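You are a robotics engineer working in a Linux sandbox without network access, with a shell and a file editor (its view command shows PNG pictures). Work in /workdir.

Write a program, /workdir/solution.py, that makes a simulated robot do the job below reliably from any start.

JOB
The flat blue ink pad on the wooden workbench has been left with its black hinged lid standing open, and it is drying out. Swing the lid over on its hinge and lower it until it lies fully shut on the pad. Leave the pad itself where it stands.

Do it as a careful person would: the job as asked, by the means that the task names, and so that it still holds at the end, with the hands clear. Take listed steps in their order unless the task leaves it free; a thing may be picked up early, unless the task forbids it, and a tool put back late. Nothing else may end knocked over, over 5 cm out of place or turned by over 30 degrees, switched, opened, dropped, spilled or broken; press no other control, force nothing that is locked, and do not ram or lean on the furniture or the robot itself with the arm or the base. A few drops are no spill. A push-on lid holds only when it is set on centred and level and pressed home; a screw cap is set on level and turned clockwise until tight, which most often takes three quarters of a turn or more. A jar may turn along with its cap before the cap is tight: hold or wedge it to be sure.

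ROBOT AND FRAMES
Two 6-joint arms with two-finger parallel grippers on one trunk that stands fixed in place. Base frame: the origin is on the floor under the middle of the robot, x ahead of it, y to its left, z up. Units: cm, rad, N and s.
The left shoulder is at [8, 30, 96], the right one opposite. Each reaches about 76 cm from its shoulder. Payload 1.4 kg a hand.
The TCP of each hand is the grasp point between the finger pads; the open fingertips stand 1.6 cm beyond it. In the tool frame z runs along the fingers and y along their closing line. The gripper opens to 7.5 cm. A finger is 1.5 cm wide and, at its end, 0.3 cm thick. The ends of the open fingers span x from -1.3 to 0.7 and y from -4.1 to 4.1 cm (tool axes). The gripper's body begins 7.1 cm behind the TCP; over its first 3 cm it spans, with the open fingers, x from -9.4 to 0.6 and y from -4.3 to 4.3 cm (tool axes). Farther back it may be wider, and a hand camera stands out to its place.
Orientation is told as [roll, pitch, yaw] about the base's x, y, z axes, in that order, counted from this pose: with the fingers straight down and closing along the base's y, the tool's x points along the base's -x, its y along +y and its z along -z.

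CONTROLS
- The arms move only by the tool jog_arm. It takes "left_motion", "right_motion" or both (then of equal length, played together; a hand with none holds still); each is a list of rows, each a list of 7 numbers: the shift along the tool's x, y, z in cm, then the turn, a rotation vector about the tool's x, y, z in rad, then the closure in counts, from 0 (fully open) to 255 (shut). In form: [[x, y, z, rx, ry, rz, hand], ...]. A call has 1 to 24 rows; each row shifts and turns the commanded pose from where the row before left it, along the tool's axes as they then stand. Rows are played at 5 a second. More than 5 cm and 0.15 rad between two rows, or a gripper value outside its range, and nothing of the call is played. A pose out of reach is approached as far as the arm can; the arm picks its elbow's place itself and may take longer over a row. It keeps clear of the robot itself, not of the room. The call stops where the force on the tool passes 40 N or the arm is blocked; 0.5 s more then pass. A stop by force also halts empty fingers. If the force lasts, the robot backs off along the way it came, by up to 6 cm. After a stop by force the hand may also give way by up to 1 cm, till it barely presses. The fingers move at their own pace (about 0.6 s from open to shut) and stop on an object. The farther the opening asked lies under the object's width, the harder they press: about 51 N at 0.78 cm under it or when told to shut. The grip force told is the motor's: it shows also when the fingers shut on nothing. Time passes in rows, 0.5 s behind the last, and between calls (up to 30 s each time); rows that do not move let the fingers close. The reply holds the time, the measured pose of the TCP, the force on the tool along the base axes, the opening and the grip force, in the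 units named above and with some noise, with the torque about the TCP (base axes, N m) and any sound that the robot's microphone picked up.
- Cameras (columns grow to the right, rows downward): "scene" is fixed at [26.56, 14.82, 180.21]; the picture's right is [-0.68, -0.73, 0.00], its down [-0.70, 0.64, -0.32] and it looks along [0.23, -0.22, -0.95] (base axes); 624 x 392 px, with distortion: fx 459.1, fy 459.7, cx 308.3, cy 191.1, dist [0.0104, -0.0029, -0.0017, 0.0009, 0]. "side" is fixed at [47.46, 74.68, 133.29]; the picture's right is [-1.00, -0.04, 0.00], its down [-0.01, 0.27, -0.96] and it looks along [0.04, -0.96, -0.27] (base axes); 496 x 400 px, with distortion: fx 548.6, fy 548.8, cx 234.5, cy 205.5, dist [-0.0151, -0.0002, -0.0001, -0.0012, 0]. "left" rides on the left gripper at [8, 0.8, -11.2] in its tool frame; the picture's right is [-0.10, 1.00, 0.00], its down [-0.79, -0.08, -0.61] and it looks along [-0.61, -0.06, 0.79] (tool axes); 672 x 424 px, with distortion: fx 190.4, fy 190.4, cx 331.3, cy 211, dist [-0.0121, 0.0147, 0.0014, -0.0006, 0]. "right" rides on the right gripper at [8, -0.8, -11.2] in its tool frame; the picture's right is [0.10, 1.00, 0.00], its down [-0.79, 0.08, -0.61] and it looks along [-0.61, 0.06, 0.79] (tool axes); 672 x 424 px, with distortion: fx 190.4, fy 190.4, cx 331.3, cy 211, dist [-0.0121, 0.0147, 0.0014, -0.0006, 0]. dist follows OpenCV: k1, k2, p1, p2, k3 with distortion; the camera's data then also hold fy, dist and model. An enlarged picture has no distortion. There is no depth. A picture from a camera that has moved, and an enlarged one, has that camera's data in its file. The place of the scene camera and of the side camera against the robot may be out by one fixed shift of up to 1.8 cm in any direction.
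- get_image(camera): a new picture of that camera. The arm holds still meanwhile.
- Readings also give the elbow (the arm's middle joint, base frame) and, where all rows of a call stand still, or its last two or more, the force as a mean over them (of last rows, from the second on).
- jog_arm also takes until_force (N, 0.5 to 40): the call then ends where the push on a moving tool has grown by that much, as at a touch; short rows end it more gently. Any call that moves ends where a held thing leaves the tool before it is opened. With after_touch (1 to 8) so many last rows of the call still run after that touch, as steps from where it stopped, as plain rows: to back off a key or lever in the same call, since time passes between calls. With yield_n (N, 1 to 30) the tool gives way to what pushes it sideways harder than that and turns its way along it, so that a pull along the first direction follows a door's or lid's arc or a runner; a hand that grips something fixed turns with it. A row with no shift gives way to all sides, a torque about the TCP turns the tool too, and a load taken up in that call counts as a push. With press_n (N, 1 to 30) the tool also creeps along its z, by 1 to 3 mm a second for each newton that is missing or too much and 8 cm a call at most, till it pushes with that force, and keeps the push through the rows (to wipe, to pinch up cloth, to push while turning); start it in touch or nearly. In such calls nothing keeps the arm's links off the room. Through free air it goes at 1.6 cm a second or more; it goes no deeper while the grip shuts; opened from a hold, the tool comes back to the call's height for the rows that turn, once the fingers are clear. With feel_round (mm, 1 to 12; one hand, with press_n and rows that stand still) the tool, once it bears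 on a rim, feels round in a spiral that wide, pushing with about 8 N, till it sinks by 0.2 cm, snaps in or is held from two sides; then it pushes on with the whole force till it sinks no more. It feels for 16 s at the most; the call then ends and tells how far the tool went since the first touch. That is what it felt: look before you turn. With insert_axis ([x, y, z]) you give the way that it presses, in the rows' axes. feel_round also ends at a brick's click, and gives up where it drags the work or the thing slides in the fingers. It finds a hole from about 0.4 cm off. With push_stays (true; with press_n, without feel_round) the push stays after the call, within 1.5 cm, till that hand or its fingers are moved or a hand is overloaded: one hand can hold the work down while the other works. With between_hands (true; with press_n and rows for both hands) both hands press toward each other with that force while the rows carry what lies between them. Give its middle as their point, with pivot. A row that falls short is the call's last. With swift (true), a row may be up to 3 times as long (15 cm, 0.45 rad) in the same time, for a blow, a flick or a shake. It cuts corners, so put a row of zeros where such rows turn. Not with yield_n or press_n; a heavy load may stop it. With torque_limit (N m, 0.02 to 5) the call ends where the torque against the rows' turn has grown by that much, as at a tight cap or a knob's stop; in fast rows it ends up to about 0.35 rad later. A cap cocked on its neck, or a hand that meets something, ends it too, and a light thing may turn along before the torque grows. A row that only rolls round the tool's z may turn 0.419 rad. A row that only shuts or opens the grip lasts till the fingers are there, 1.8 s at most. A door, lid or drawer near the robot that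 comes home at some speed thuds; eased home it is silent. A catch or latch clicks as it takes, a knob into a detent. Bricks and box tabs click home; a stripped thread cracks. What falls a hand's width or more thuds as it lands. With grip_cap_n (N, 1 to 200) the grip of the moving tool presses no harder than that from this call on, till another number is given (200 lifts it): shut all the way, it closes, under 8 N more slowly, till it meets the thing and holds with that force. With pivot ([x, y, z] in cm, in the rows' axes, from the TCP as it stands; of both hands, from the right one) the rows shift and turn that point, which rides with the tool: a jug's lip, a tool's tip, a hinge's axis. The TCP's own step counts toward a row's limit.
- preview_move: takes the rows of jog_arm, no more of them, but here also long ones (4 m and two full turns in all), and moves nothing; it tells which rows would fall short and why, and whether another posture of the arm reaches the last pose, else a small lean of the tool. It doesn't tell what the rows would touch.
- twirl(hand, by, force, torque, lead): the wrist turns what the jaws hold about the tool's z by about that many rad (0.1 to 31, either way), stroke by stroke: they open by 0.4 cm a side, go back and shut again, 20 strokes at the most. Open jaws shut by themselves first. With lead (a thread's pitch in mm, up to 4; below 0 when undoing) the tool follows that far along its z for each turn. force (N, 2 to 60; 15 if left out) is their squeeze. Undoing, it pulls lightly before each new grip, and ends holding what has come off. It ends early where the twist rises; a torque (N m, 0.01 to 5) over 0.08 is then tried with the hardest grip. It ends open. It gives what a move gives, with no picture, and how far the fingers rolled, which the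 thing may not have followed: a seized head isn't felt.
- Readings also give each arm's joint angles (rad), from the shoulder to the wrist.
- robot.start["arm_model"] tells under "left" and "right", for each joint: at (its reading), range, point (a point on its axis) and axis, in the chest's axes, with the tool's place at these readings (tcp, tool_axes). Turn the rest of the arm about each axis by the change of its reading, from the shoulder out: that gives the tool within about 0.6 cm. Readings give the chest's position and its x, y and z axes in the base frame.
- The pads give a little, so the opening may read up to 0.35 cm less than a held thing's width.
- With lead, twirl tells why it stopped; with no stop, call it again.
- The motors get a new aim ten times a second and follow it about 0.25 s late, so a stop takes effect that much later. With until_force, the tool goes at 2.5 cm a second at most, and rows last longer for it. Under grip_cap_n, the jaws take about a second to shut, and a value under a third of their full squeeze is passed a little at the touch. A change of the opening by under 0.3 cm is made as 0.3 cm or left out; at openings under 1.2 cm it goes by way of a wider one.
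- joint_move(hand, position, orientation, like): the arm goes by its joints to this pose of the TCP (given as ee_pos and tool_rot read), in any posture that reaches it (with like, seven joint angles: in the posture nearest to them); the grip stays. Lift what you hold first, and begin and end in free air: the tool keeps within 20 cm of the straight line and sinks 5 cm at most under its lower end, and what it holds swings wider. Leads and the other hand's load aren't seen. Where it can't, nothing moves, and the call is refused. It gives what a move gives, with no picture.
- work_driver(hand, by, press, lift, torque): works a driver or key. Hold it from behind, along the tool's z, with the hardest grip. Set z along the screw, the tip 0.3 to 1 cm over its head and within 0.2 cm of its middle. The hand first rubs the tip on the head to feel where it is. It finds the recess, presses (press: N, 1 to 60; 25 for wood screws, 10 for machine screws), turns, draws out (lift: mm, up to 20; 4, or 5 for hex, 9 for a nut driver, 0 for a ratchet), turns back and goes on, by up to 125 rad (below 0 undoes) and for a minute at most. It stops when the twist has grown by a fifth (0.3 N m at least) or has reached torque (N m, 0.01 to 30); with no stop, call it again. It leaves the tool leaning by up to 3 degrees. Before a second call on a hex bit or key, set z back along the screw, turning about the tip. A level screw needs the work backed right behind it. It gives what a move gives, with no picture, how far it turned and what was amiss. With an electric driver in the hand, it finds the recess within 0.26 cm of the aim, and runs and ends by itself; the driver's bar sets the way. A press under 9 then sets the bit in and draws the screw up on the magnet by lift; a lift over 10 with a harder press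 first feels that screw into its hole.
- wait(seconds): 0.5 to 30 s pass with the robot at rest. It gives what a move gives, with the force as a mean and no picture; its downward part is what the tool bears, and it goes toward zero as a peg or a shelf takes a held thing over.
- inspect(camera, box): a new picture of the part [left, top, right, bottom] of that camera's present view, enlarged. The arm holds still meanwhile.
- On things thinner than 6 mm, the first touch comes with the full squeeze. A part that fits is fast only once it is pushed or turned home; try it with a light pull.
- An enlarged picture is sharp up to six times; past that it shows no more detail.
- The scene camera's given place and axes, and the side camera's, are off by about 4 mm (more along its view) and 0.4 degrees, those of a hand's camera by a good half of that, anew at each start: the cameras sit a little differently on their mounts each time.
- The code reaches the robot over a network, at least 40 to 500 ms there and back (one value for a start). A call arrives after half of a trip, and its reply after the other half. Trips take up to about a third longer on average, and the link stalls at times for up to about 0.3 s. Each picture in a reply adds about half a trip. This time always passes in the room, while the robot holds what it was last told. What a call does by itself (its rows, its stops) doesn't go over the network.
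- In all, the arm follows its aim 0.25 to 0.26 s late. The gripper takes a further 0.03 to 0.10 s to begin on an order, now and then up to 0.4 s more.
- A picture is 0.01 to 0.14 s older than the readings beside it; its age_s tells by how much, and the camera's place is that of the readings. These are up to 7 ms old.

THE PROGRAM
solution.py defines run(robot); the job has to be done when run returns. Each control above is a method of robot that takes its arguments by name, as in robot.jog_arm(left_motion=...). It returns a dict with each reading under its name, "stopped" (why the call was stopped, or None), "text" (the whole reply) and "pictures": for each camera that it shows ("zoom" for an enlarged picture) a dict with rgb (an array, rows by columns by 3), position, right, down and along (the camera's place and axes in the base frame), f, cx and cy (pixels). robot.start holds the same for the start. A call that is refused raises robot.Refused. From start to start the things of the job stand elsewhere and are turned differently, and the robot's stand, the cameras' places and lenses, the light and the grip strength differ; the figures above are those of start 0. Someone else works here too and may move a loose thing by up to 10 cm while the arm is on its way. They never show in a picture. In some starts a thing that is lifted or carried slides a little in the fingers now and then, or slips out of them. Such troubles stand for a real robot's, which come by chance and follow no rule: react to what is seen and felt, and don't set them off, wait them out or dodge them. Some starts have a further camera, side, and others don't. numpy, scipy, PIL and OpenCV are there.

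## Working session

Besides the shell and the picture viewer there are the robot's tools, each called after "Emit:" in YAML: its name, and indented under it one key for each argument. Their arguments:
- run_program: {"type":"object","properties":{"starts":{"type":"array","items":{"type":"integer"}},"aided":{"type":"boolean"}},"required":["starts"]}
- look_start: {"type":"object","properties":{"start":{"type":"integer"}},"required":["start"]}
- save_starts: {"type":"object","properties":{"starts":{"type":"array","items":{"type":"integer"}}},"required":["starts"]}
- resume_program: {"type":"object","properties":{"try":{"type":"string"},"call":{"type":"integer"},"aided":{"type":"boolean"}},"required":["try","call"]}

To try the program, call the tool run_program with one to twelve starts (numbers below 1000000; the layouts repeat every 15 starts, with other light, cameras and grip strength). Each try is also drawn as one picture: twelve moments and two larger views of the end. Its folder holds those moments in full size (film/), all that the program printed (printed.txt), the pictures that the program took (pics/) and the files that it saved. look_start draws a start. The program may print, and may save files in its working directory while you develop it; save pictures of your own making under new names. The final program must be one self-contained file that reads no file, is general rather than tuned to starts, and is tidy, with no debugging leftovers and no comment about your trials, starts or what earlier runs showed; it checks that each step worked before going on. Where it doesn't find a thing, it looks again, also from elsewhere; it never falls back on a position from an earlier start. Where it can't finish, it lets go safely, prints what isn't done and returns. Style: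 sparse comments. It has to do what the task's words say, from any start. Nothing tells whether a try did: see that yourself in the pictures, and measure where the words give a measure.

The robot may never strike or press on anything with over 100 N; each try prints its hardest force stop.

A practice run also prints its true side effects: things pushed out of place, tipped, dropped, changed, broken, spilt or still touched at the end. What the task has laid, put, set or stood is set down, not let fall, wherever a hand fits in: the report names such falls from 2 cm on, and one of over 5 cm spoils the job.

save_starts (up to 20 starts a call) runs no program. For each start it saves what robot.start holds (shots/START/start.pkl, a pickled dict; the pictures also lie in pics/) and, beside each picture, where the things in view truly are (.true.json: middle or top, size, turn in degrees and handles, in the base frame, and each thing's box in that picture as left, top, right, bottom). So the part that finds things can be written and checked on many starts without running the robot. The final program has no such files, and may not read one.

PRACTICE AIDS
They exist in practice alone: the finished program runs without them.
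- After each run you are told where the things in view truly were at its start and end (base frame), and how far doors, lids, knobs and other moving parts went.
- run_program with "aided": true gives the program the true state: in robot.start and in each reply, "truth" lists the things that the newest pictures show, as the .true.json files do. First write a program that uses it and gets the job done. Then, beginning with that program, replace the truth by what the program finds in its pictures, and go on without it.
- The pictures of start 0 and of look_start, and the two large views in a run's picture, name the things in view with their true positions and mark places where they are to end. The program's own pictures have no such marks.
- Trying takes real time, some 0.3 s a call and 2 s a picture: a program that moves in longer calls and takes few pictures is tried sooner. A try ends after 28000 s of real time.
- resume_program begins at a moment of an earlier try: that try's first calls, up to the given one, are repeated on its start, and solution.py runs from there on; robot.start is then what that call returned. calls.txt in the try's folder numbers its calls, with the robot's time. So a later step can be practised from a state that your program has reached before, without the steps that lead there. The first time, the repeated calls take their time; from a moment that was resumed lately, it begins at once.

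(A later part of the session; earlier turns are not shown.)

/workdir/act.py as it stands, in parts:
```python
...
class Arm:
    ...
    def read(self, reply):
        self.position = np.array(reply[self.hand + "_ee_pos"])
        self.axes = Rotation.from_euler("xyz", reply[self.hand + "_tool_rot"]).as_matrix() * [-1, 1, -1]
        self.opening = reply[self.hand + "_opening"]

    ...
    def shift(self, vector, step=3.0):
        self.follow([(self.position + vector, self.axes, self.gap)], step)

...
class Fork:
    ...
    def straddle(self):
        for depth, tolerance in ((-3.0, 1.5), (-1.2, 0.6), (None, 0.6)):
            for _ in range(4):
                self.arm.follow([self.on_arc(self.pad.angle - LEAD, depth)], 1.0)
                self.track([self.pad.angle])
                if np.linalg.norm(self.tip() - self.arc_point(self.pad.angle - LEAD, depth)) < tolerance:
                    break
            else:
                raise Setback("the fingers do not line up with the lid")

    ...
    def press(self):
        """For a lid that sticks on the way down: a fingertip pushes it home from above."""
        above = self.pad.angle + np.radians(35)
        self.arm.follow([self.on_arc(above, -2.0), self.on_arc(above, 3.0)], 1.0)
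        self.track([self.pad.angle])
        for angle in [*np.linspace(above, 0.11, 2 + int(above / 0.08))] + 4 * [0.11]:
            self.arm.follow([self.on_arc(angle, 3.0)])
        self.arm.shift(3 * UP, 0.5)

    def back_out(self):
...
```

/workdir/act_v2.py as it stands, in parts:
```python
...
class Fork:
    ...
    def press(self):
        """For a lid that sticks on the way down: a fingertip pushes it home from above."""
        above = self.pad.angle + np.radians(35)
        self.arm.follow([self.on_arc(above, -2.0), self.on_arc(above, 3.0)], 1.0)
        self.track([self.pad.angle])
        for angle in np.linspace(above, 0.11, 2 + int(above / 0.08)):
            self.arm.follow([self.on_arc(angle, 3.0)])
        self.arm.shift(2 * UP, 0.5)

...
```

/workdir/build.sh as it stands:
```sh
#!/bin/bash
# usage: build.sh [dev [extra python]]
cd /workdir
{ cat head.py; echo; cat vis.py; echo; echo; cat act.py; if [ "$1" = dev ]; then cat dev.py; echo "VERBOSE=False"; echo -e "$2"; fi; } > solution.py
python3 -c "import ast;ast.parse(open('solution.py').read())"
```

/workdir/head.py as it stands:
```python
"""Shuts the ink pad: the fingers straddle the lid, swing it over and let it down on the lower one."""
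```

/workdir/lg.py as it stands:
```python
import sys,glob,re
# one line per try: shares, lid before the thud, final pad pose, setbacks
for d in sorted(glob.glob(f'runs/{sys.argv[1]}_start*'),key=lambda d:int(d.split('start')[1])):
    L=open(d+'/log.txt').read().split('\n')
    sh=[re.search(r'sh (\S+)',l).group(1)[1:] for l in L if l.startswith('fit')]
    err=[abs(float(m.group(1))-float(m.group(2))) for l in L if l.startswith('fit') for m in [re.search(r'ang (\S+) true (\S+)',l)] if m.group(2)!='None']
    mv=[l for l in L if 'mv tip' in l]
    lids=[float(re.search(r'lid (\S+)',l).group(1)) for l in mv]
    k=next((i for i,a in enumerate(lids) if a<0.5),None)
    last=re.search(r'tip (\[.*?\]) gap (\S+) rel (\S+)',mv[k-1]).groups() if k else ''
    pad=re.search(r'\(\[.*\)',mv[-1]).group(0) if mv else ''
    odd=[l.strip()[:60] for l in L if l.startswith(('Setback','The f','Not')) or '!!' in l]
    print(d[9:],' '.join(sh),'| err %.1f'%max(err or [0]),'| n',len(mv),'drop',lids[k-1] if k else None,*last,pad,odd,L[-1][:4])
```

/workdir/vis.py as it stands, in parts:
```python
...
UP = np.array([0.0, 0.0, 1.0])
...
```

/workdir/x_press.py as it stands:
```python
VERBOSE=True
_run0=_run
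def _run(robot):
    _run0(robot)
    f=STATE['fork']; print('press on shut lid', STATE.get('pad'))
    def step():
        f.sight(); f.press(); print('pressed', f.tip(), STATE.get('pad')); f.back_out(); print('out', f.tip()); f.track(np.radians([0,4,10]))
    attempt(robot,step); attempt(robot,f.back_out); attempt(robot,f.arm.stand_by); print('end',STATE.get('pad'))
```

```bash
cd /workdir && python3 lg.py 018; cut -c1-120 runs/018_start12/log.txt | tail -62; for s in 13 14; do sed -n '/press on/,$p' runs/018_start$s/log.txt | cut -c1-100; done
```

```text
start12 .96 .89 .77 .77 .80 .79 .78 .75 .65 .77 .99 .73 .69 | err 5.7 | n 42 drop 1.2 [-0.29  6.22  0.15] 7.1 0.56 ([62.4, -6.3, 90.7], -179.0) ["!! jog_arm ['heard: thud']"] end 
start13 .92 .87 .89 .79 .82 .85 .75 .77 .72 .64 .89 .91 .77 .83 | err 0.7 | n 35 drop 1.9 [-0.2   6.47  0.19] 6.8 0.47 ([63.0, -6.4, 90.7], -180.0) ["!! jog_arm ['heard: thud']"] end 
start14 .92 .91 .81 .83 .82 .79 .78 .67 .65 .76 .94 .71 .04 .82 | err 0.9 | n 40 drop 3.2 [-0.14  6.03  0.24] 5.8 0.44 ([63.0, -6.4, 90.7], 180.0) ["!! jog_arm ['heard: thud']"] end 
plan right 55 [1. 0. 0.]
cal 7.5 [0.25 0.1  0.03]
fit1 [ 63.72 -10.2   90.89] rot [-1.5 -0.6  0.7] ang 91.7 true 92.2 sh 0.89 tip [-6.27  2.41  9.91] 4.2s
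fit2 [ 63.15 -10.3   90.97] rot [-2.1 -0.3 -1.1] ang 92.2 true 92.2 sh 0.77 tip [-2.56  0.83  5.51] 1.3s
fit3 [ 63.12 -10.26  90.99] rot [-2.2 -0.3 -1.2] ang 92.2 true 92.2 sh 0.77 tip [-1.26  1.16  5.18] 1.4s
fit4 [ 63.1  -10.2   90.94] rot [-2.3 -0.2 -1.1] ang 92.4 true 92.2 sh 0.80 tip [2.13 0.9  5.75] 1.4s
fit5 [62.94 -9.87 91.12] rot [-2.3 -0.4 -0.7] ang 88.4 true 88.3 sh 0.79 tip [2.17 2.17 4.9 ] 1.8s
fit6 [62.98 -9.71 91.3 ] rot [-2.1 -0.8 -0.5] ang 65.7 true 65.7 sh 0.78 tip [1.78 3.84 3.75] 1.8s
   mv tip [1.57 4.95 2.95] gap 3.3 rel 0.70 rest 40.2 lid 40.1 ([63.0, -6.4, 90.7], 180.0) 
fit7 [63.04 -9.42 91.36] rot [-2.1 -1.2 -0.5] ang 39.8 true 38.9 sh 0.75 tip [1.53 4.67 2.92] 1.8s
   mv tip [1.53 4.69 2.92] gap 3.3 rel 0.77 rest 41.3 lid 38.8 ([63.0, -6.4, 90.7], 180.0) 
   mv tip [1.53 4.69 2.89] gap 3.3 rel 0.74 rest 41.1 lid 38.6 ([63.0, -6.4, 90.7], 180.0) 
   mv tip [1.53 4.72 2.8 ] gap 3.3 rel 0.64 rest 40.3 lid 38.0 ([63.0, -6.4, 90.7], -180.0) 
   mv tip [1.47 4.82 2.69] gap 3.3 rel 0.61 rest 38.5 lid 35.9 ([63.0, -6.4, 90.7], -180.0) 
   mv tip [1.42 4.9  2.53] gap 3.3 rel 0.53 rest 36.5 lid 33.9 ([63.0, -6.4, 90.7], -180.0) 
   mv tip [1.28 4.92 2.27] gap 3.3 rel 0.47 rest 33.4 lid 30.7 ([63.0, -6.4, 90.7], -180.0) 
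   mv tip [1.21 5.03 2.24] gap 3.3 rel 0.53 rest 32.0 lid 29.4 ([63.0, -6.4, 90.7], -180.0) 
   mv tip [1.02 5.14 1.95] gap 3.3 rel 0.52 rest 27.7 lid 25.8 ([63.0, -6.4, 90.7], -180.0) 
   mv tip [0.97 5.23 1.94] gap 3.3 rel 0.57 rest 26.8 lid 25.2 ([63.0, -6.4, 90.7], -180.0) 
   mv tip [0.91 5.29 1.88] gap 3.3 rel 0.59 rest 25.7 lid 24.7 ([63.0, -6.4, 90.7], -180.0) 
   mv tip [0.77 5.37 1.64] gap 3.3 rel 0.55 rest 22.2 lid 22.1 ([63.0, -6.4, 90.7], -180.0) 
fit8 [62.93 -9.44 91.46] rot [-1.9 -1.  -0.5] ang 21.7 true 21.6 sh 0.65 tip [0.84 5.48 1.52] 1.7s
   mv tip [0.65 5.5  1.52] gap 3.6 rel 0.60 rest 19.9 lid 19.9 ([63.0, -6.4, 90.7], -180.0) 
   mv tip [0.58 5.56 1.41] gap 3.9 rel 0.59 rest 18.1 lid 18.4 ([63.0, -6.4, 90.7], -180.0) 
   mv tip [0.46 5.66 1.24] gap 4.3 rel 0.59 rest 15.5 lid 16.4 ([63.0, -6.4, 90.7], -180.0) 
   mv tip [0.38 5.73 1.13] gap 4.6 rel 0.59 rest 13.7 lid 14.9 ([63.0, -6.4, 90.7], -180.0) 
   mv tip [0.3  5.79 1.01] gap 4.9 rel 0.59 rest 12.0 lid 13.3 ([63.0, -6.4, 90.7], -180.0) 
   mv tip [0.21 5.87 0.88] gap 5.2 rel 0.58 rest 9.9 lid 11.8 ([63.0, -6.4, 90.7], -180.0) 
   mv tip [0.14 5.93 0.76] gap 5.5 rel 0.57 rest 8.2 lid 10.2 ([63.0, -6.4, 90.7], -180.0) 
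   mv tip [0.05 5.99 0.65] gap 5.8 rel 0.57 rest 6.5 lid 8.3 ([63.0, -6.4, 90.7], -180.0) 
   mv tip [-0.06  6.08  0.49] gap 6.2 rel 0.57 rest 4.2 lid 5.7 ([63.0, -6.4, 90.7], -180.0) 
   mv tip [-0.12  6.08  0.37] gap 6.5 rel 0.55 rest 2.7 lid 4.0 ([63.0, -6.4, 90.7], 180.0) 
   mv tip [-0.23  6.18  0.25] gap 6.8 rel 0.57 rest 0.8 lid 2.6 ([63.0, -6.4, 90.7], 180.0) 
   mv tip [-0.29  6.22  0.15] gap 7.1 rel 0.56 rest -0.5 lid 1.2 ([63.0, -6.4, 90.7], 180.0) 
   !! jog_arm ['heard: thud']
   mv tip [-0.41  6.33  0.01] gap 7.5 rel 0.59 rest -2.6 lid -0.0 ([63.0, -6.4, 90.7], 180.0) HEARD
   mv tip [-2.26  6.49  0.28] gap 7.5 rel 3.43 rest -11.5 lid -0.0 ([63.0, -6.4, 90.7], 180.0) 
   mv tip [-5.46  6.53  2.77] gap 7.5 rel 10.41 rest -5.4 lid -0.0 ([63.0, -6.4, 90.7], 180.0) 
fit9 [63.09 -9.7  91.67] rot [-1.8 -1.1 -0.5] ang -0.1 true -0.0 sh 0.77 tip [-5.53  6.85  2.39] 1.9s
Done: the lid lies shut on the pad.
press on shut lid ([63.0, -6.4, 90.7], 180.0)
fit10 [ 63.62 -10.29  91.05] rot [-2.2 -0.6 -0.9] ang 0.2 true -0.0 sh 0.99 tip [-7.15  3.5  11.03] 3.6s
fit11 [ 62.8  -10.15  91.47] rot [-1.3  0.1 -0.3] ang -0.2 true -0.0 sh 0.73 tip [4.03 4.77 3.33] 1.3s
   mv tip [3.02 4.7  2.94] gap 3.3 rel -1.27 rest 50.5 lid -0.0 ([63.0, -6.4, 90.7], 180.0) 
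   mv tip [3.18 4.98 2.75] gap 3.3 rel -1.79 rest 48.5 lid -0.0 ([63.0, -6.4, 90.7], 180.0) 
   mv tip [3.12 5.22 2.63] gap 3.3 rel -1.89 rest 45.8 lid -0.0 ([63.0, -6.4, 90.7], 180.0) 
   mv tip [2.95 5.32 1.83] gap 3.3 rel -2.37 rest 38.9 lid -0.0 ([63.0, -6.4, 90.7], 180.0) 
   mv tip [3.02 5.39 1.85] gap 3.3 rel -2.44 rest 39.0 lid -0.0 ([63.0, -6.4, 90.7], 180.0) 
   mv tip [3.08 5.59 1.61] gap 3.3 rel -2.84 rest 36.5 lid -0.0 ([63.0, -6.4, 90.7], 180.0) 
   mv tip [3.2  5.68 1.59] gap 3.3 rel -3.15 rest 36.6 lid -0.0 ([63.0, -6.4, 90.7], 180.0) 
   mv tip [3.3  5.74 1.47] gap 3.3 rel -3.53 rest 36.0 lid -0.0 ([63.1, -6.4, 90.7], 180.0) 
   mv tip [3.32 5.75 1.43] gap 3.3 rel -3.59 rest 35.8 lid -0.0 ([63.1, -6.4, 90.7], 180.0) 
   mv tip [3.31 5.73 1.36] gap 3.3 rel -3.65 rest 35.3 lid -0.0 ([63.1, -6.4, 90.7], 180.0) 
   mv tip [3.34 5.7  1.33] gap 3.3 rel -3.63 rest 35.5 lid -0.0 ([63.1, -6.4, 90.7], 180.0) 
   mv tip [3.35 5.65 1.3 ] gap 3.3 rel -3.73 rest 35.5 lid -0.0 ([63.1, -6.4, 90.7], 180.0) 
   mv tip [2.53 5.39 1.48] gap 3.3 rel -1.74 rest 32.8 lid -0.0 ([63.0, -6.4, 90.7], 180.0) 
pressed [2.53 5.39 1.48] ([63.0, -6.4, 90.7], 180.0)
   mv tip [0.78 5.4  1.62] gap 3.3 rel 0.68 rest 22.0 lid -0.0 ([62.8, -6.4, 90.7], -180.0) 
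   mv tip [-2.94  5.53  2.75] gap 3.3 rel 5.96 rest 9.3 lid -0.0 ([62.4, -6.3, 90.7], -179.0) 
out [-2.94  5.53  2.75]
fit12 [62.81 -9.55 91.31] rot [-2.3 -0.9  0.8] ang 5.7 true -0.0 sh 0.69 tip [-1.96  5.03  2.48] 1.6s
end ([62.4, -6.3, 90.7], -179.0)
press on shut lid ([63.0, -6.4, 90.7], -180.0)
fit11 [ 62.19 -10.39  91.17] rot [-0.5  1.6  0.9] ang -0.4 true -0.0 sh 0.91 tip [-5.59  3.21  9.83]
fit12 [ 63.35 -10.24  90.8 ] rot [-1.  0.  0.] ang 0.2 true -0.0 sh 0.77 tip [2.27 4.93 4.27] 1.3s
   mv tip [2.88 4.93 2.59] gap 3.3 rel -1.44 rest 46.2 lid -0.0 ([63.0, -6.4, 90.7], -180.0) 
   mv tip [2.95 5.27 2.3 ] gap 3.3 rel -1.90 rest 42.4 lid -0.0 ([63.0, -6.4, 90.7], -180.0) 
   mv tip [3.06 5.29 1.87] gap 3.3 rel -2.49 rest 40.1 lid -0.0 ([63.0, -6.4, 90.7], -180.0) 
   mv tip [3.15 5.35 1.78] gap 3.3 rel -2.75 rest 39.7 lid -0.0 ([63.0, -6.4, 90.7], -180.0) 
   mv tip [3.03 5.71 1.47] gap 3.3 rel -2.86 rest 34.4 lid -0.0 ([63.0, -6.4, 90.7], -180.0) 
   mv tip [2.94 5.66 0.84] gap 3.3 rel -3.37 rest 28.8 lid -0.0 ([63.0, -6.4, 90.7], -180.0) 
   mv tip [3.11 5.51 0.85] gap 3.3 rel -3.61 rest 30.9 lid -0.0 ([63.0, -6.4, 90.7], -180.0) 
   mv tip [3.09 5.64 0.81] gap 3.3 rel -3.69 rest 29.7 lid -0.0 ([63.0, -6.4, 90.7], -180.0) 
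   mv tip [3.09 5.64 0.77] gap 3.3 rel -3.73 rest 29.4 lid -0.0 ([63.0, -6.4, 90.7], -180.0) 
   mv tip [3.1  5.63 0.76] gap 3.3 rel -3.73 rest 29.4 lid -0.0 ([63.0, -6.4, 90.7], -180.0) 
   mv tip [3.09 5.63 0.74] gap 3.3 rel -3.74 rest 29.1 lid -0.0 ([63.0, -6.4, 90.7], -180.0) 
   mv tip [2.55 5.5  1.36] gap 3.3 rel -1.99 rest 31.4 lid -0.0 ([63.0, -6.4, 90.7], -180.0) 
pressed [2.55 5.5  1.36] ([63.0, -6.4, 90.7], -180.0)
out [-2.3   5.82  5.66]
fit13 [ 62.9  -10.3   91.31] rot [-0.4  1.5  0.8] ang -0.0 true -0.0 sh 0.83 tip [-3.01  5.75  5.48]
end ([63.0, -6.4, 90.7], -180.0)
press on shut lid ([63.0, -6.4, 90.7], 180.0)
fit10 [ 62.7  -11.72  90.77] rot [-5.7  3.   1.4] ang -0.3 true -0.0 sh 0.94 tip [-5.46  4.32 10.58]
fit11 [ 63.5  -11.11  91.24] rot [-5.2  2.7  1.3] ang -0.4 true -0.0 sh 0.71 tip [2.14 4.29 2.99] 1.
   mv tip [3.01 5.14 2.63] gap 3.3 rel -1.65 rest 45.7 lid -0.0 ([63.0, -6.4, 90.7], 180.0) 
   mv tip [2.98 5.17 2.36] gap 3.3 rel -1.84 rest 43.7 lid -0.0 ([63.0, -6.4, 90.7], 180.0) 
   mv tip [2.97 5.32 1.82] gap 3.3 rel -2.39 rest 39.0 lid -0.0 ([63.0, -6.4, 90.7], 180.0) 
   mv tip [2.9  5.56 1.67] gap 3.3 rel -2.53 rest 35.9 lid -0.0 ([63.0, -6.4, 90.7], 180.0) 
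   mv tip [3.13 5.55 1.67] gap 3.3 rel -2.92 rest 37.4 lid -0.0 ([63.0, -6.4, 90.7], 180.0) 
   mv tip [3.21 5.45 1.6 ] gap 3.3 rel -3.09 rest 38.1 lid -0.0 ([63.0, -6.4, 90.7], 180.0) 
   mv tip [3.19 5.64 1.54] gap 3.3 rel -3.21 rest 36.4 lid -0.0 ([63.0, -6.4, 90.7], 180.0) 
   mv tip [3.23 5.62 1.47] gap 3.3 rel -3.39 rest 36.2 lid -0.0 ([63.1, -6.4, 90.7], 180.0) 
   mv tip [3.26 5.62 1.42] gap 3.3 rel -3.49 rest 36.0 lid -0.0 ([63.1, -6.4, 90.7], 180.0) 
   mv tip [3.22 5.64 1.4 ] gap 3.3 rel -3.46 rest 35.5 lid -0.0 ([63.1, -6.4, 90.7], 180.0) 
   mv tip [3.23 5.64 1.38] gap 3.3 rel -3.44 rest 35.4 lid -0.0 ([63.1, -6.4, 90.7], 180.0) 
   mv tip [2.71 5.58 1.52] gap 3.3 rel -1.99 rest 33.4 lid -0.0 ([63.1, -6.4, 90.7], 180.0) 
pressed [2.71 5.58 1.52] ([63.1, -6.4, 90.7], 180.0)
   mv tip [0.3  5.46 0.6 ] gap 3.3 rel 0.27 rest 8.4 lid -0.0 ([63.0, -6.4, 90.7], 180.0) 
   mv tip [-2.69  5.79  2.65] gap 3.3 rel 5.58 rest 9.2 lid -0.0 ([63.0, -6.4, 90.7], 180.0) 
out [-2.69  5.79  2.65]
fit12 [ 62.98 -11.72  91.03] rot [-5.7  3.1  2.2] ang 0.9 true -0.0 sh 0.04 tip [-2.87  5.94  2.35] 
fit13 [ 63.72 -10.29  91.64] rot [-5.9  2.5  2. ] ang 0.1 true -0.0 sh 0.82 tip [-3.65  4.56  1.68] 
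end ([63.0, -6.4, 90.7], 180.0)
```

```bash
cd /workdir && python3 - <<'EOF'
s=open('act.py').read()
def rep(a,b):
    global s
    assert s.count(a)==1,(a,s.count(a))
    s=s.replace(a,b)
rep("[*np.linspace(above, 0.11, 2 + int(above / 0.08))] + 4 * [0.11]:","np.linspace(above, 0.11, 2 + int(above / 0.08)):")
rep("        self.arm.shift(3 * UP, 0.5)\n","        for _ in range(4):\n            self.arm.shift(1.5 * UP, 0.5)\n")
open('act.py','w').write(s)
EOF
./build.sh dev "$(cat x_press.py)"
```

```text
(no output)
```

Emit:
run_program:
  starts: [12,8]
  aided: true

```text
start 12: the program ran to its end; ended at 116 s after 85 calls; force stops 0; side effects: none; picture: runs/019_start12/film.png
truly, at the start (base frame, cm): ink pad lid middle [63.0, -10.7, 94.4], turned to 92.2 degrees (shut 0.0, open 180.0); stock card middle [54.8, 21.0, 90.0], turned -90.0 degrees; boxed bulb middle [57.8, 37.0, 95.7], turned -77.0 degrees; boxed bulb middle [54.8, 48.0, 95.7], turned -90.0 degrees; stock card middle [53.8, 5.0, 90.0], turned -85.0 degrees; right dispatch bench drawer middle [64.5, -15.9, 77.8], slid to 0.0 (shut 0.0, open 41.5); ink pad middle [63.0, -6.4, 90.7], turned -180.0 degrees; boxed bulb middle [56.8, 60.0, 95.7], turned -78.0 degrees; desk fan speed dial middle [67.3, -52.0, 94.7], turned to 0.0 degrees (shut 0.0, open 120.0); rubber stamp middle [73.8, 18.8, 93.9], turned -90.0 degrees; sponge middle [76.8, -23.0, 91.6]; front open carton flap middle [75.3, 40.0, 107.8], turned to 135.0 degrees (shut 0.0, open 150.0); desk fan middle [74.3, -52.0, 109.9], turned -90.0 degrees
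truly, at the end (base frame, cm): ink pad lid middle [63.0, -6.4, 91.4], turned to -0.0 degrees (shut 0.0, open 180.0); stock card middle [54.8, 21.0, 90.0], turned -90.0 degrees; boxed bulb middle [57.8, 37.0, 95.7], turned -77.0 degrees; boxed bulb middle [54.8, 48.0, 95.7], turned -90.0 degrees; stock card middle [53.8, 5.0, 90.0], turned -85.0 degrees; ink pad middle [63.0, -6.4, 90.7], turned -180.0 degrees; boxed bulb middle [56.8, 60.0, 95.7], turned -78.0 degrees; desk fan speed dial middle [67.3, -52.0, 94.7], turned to 0.0 degrees (shut 0.0, open 120.0); rubber stamp middle [73.8, 18.8, 93.9], turned -90.0 degrees; desk fan vanes middle [70.1, -52.0, 116.5], turned to 0.0 degrees (shut 0.0, open 180.0); right dispatch bench drawer middle [64.5, -15.9, 77.8], slid to 0.0 (shut 0.0, open 41.5); sponge middle [76.8, -23.0, 91.6]; desk fan middle [74.3, -52.0, 109.9], turned -90.0 degrees; front open carton flap middle [75.3, 40.0, 107.8], turned to 135.0 degrees (shut 0.0, open 150.0)
truly, parts that move: ink pad lid turns from 0 (shut) to 180 (open) degrees: 92.2 at the start, -0 to 92.2 on the way, -0 at the end; right dispatch bench drawer slides from 0 (shut) to 415 (open) mm: 0 at the start, 0 to 0 on the way, 0 at the end; desk fan speed dial turns from 0 (shut) to 120 (open) degrees: 0 at the start, 0 to 0 on the way, 0 at the end; front open carton flap turns from 0 (shut) to 150 (open) degrees: 135 at the start, 135 to 135 on the way, 135 at the end; desk fan vanes turns from 0 (shut) to 180 (open) degrees: 0 at the start, 0 to 0 on the way, 0 at the end; right open carton flap turns from 0 (shut) to 150 (open) degrees: 118 at the start, 118 to 118 on the way, 118 at the end
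end ([63.0, -6.4, 90.7], -180.0)

start 8: the program ran to its end; ended at 118 s after 85 calls; force stops 0; side effects: none; picture: runs/019_start8/film.png
truly, at the start (base frame, cm): ink pad lid middle [68.0, -15.7, 94.4], turned to 92.2 degrees (shut 0.0, open 180.0); boxed bulb middle [62.8, 32.0, 95.7], turned -77.0 degrees; stock card middle [59.8, 16.0, 90.0], turned -90.0 degrees; boxed bulb middle [59.8, 43.0, 95.7], turned -90.0 degrees; right dispatch bench drawer middle [69.5, -20.9, 77.8], slid to 0.0 (shut 0.0, open 41.5); ink pad middle [68.0, -11.4, 90.7], turned -180.0 degrees; boxed bulb middle [61.8, 55.0, 95.7], turned -78.0 degrees; stock card middle [58.8, 0.0, 90.0], turned -85.0 degrees; sponge middle [81.8, -28.0, 91.6]; desk fan speed dial middle [72.3, -57.0, 94.7], turned to 0.0 degrees (shut 0.0, open 120.0); rubber stamp middle [78.8, -9.2, 93.9], turned -90.0 degrees
truly, at the end (base frame, cm): ink pad lid middle [68.0, -11.4, 91.4], turned to -0.0 degrees (shut 0.0, open 180.0); boxed bulb middle [62.8, 32.0, 95.7], turned -77.0 degrees; stock card middle [59.8, 16.0, 90.0], turned -90.0 degrees; boxed bulb middle [59.8, 43.0, 95.7], turned -90.0 degrees; boxed bulb middle [61.8, 55.0, 95.7], turned -78.0 degrees; ink pad middle [68.0, -11.4, 90.7], turned -180.0 degrees; stock card middle [58.8, 0.0, 90.0], turned -85.0 degrees; right dispatch bench drawer middle [69.5, -20.9, 77.8], slid to 0.0 (shut 0.0, open 41.5); desk fan speed dial middle [72.3, -57.0, 94.7], turned to 0.0 degrees (shut 0.0, open 120.0); sponge middle [81.8, -28.0, 91.6]; desk fan vanes middle [75.1, -57.0, 116.5], turned to 0.0 degrees (shut 0.0, open 180.0); rubber stamp middle [78.8, -9.2, 93.9], turned -90.0 degrees
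truly, parts that move: ink pad lid turns from 0 (shut) to 180 (open) degrees: 92.2 at the start, -0 to 92.2 on the way, -0 at the end; right dispatch bench drawer slides from 0 (shut) to 415 (open) mm: 0 at the start, 0 to 0 on the way, 0 at the end; desk fan speed dial turns from 0 (shut) to 120 (open) degrees: 0 at the start, 0 to 0 on the way, 0 at the end; desk fan vanes turns from 0 (shut) to 180 (open) degrees: 0 at the start, 0 to 0 on the way, 0 at the end; right open carton flap turns from 0 (shut) to 150 (open) degrees: 118 at the start, 118 to 118 on the way, 118 at the end
end ([68.0, -11.4, 90.7], -180.0)
```

```bash
cd /workdir && python3 lg.py 019; for s in 12 8; do sed -n '/press on/,$p' runs/019_start$s/log.txt | cut -c1-100; done
```

```text
start8 .91 .89 .84 .75 .77 .81 .80 .76 .78 .89 .79 .76 .90 | err 0.6 | n 35 drop 3.6 [-0.17  5.83  0.34] 4.9 0.58 ([68.0, -11.4, 90.7], -180.0) ["!! jog_arm ['heard: thud']"] end 
start12 .96 .89 .77 .78 .79 .79 .78 .73 .66 .80 .92 .72 .71 | err 0.7 | n 38 drop 2.1 [-0.39  6.09  0.28] 6.5 0.83 ([63.0, -6.4, 90.7], -180.0) ["!! jog_arm ['heard: thud']"] end 
press on shut lid ([63.0, -6.4, 90.7], -180.0)
fit10 [ 63.52 -10.35  91.13] rot [-2.2 -0.4 -0.6] ang 0.3 true -0.0 sh 0.92 tip [-6.93  3.64 10.91] 
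fit11 [ 62.85 -10.18  91.48] rot [-1.3  0.1 -0.1] ang -0.1 true -0.0 sh 0.72 tip [3.84 4.83 3.41] 1.
   mv tip [3.05 4.93 2.61] gap 3.3 rel -1.68 rest 47.2 lid -0.0 ([63.0, -6.4, 90.7], -180.0) 
   mv tip [2.97 5.15 2.27] gap 3.3 rel -1.93 rest 43.2 lid -0.0 ([63.0, -6.4, 90.7], -180.0) 
   mv tip [2.99 5.41 1.95] gap 3.3 rel -2.36 rest 39.4 lid -0.0 ([63.0, -6.4, 90.7], -180.0) 
   mv tip [3.12 5.37 1.81] gap 3.3 rel -2.67 rest 39.6 lid -0.0 ([63.0, -6.4, 90.7], -180.0) 
   mv tip [3.02 5.6  1.58] gap 3.3 rel -2.80 rest 35.8 lid -0.0 ([63.0, -6.4, 90.7], -180.0) 
   mv tip [3.07 5.64 1.48] gap 3.3 rel -2.96 rest 35.2 lid -0.0 ([63.0, -6.4, 90.7], -180.0) 
   mv tip [3.36 5.7  1.44] gap 3.3 rel -3.60 rest 36.4 lid -0.0 ([63.1, -6.4, 90.7], -180.0) 
   mv tip [3.2  5.53 1.51] gap 3.3 rel -3.15 rest 36.8 lid -0.0 ([63.0, -6.4, 90.7], -180.0) 
   mv tip [2.81 5.28 1.76] gap 3.3 rel -2.07 rest 37.6 lid -0.0 ([63.0, -6.4, 90.7], -180.0) 
   mv tip [2.84 5.26 2.71] gap 3.3 rel -1.11 rest 44.3 lid -0.0 ([63.0, -6.4, 90.7], -180.0) 
pressed [2.87 5.24 3.86] ([63.0, -6.4, 90.7], -180.0)
out [-2.15  5.68  8.42]
fit12 [63.25 -9.68 91.46] rot [-2.  -1.7 -0.3] ang -0.1 true -0.0 sh 0.71 tip [-1.67  5.09  8.21] 1.
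end ([63.0, -6.4, 90.7], -180.0)
press on shut lid ([68.0, -11.4, 90.7], -180.0)
fit10 [ 67.48 -14.71  91.26] rot [2.4 0.1 0.6] ang 0.2 true -0.0 sh 0.79 tip [-5.65  2.92  9.07] 3.5
fit11 [ 68.3  -14.93  90.68] rot [ 2.2 -0.2  0.3] ang -0.0 true -0.0 sh 0.76 tip [2.32 5.04 4.77] 1.
   mv tip [3.   4.68 2.92] gap 3.3 rel -1.26 rest 50.4 lid -0.0 ([68.0, -11.4, 90.7], -180.0) 
   mv tip [2.83 5.17 1.77] gap 3.3 rel -2.21 rest 38.5 lid -0.0 ([68.0, -11.4, 90.7], -180.0) 
   mv tip [2.91 5.16 1.93] gap 3.3 rel -2.17 rest 40.4 lid -0.0 ([68.0, -11.4, 90.7], -180.0) 
   mv tip [3.09 5.62 1.99] gap 3.3 rel -2.46 rest 39.1 lid -0.0 ([68.0, -11.4, 90.7], -180.0) 
   mv tip [3.12 5.58 1.67] gap 3.3 rel -2.84 rest 37.2 lid -0.0 ([68.0, -11.4, 90.7], -180.0) 
   mv tip [3.   5.65 0.7 ] gap 3.3 rel -3.54 rest 28.0 lid -0.0 ([68.0, -11.4, 90.7], -180.0) 
   mv tip [2.99 5.64 0.55] gap 3.3 rel -3.72 rest 26.6 lid -0.0 ([68.0, -11.4, 90.7], -180.0) 
   mv tip [2.85 5.59 0.95] gap 3.3 rel -3.00 rest 29.5 lid -0.0 ([68.0, -11.4, 90.7], -180.0) 
   mv tip [2.86 5.67 1.76] gap 3.3 rel -2.14 rest 35.7 lid -0.0 ([68.0, -11.4, 90.7], -180.0) 
   mv tip [2.75 5.7  2.9 ] gap 3.3 rel -0.80 rest 42.3 lid -0.0 ([68.0, -11.4, 90.7], -180.0) 
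pressed [2.73 5.82 4.41] ([68.0, -11.4, 90.7], -180.0)
out [-2.15  6.11  9.2 ]
fit12 [ 68.05 -14.53  90.71] rot [2.3 0.9 0.5] ang 0.4 true -0.0 sh 0.90 tip [-2.89  5.93  9.63] 1.5
end ([68.0, -11.4, 90.7], -180.0)
```

```bash
cd /workdir && ./build.sh && cp solution.py solution_v1.py && grep -nE "pickle|open\(|truth|VERBOSE|STATE" solution.py; wc -l solution.py; md5sum solution.py
```

```text
595 solution.py
6be458144cc0ca08e85e74f24765d1e9  solution.py
```

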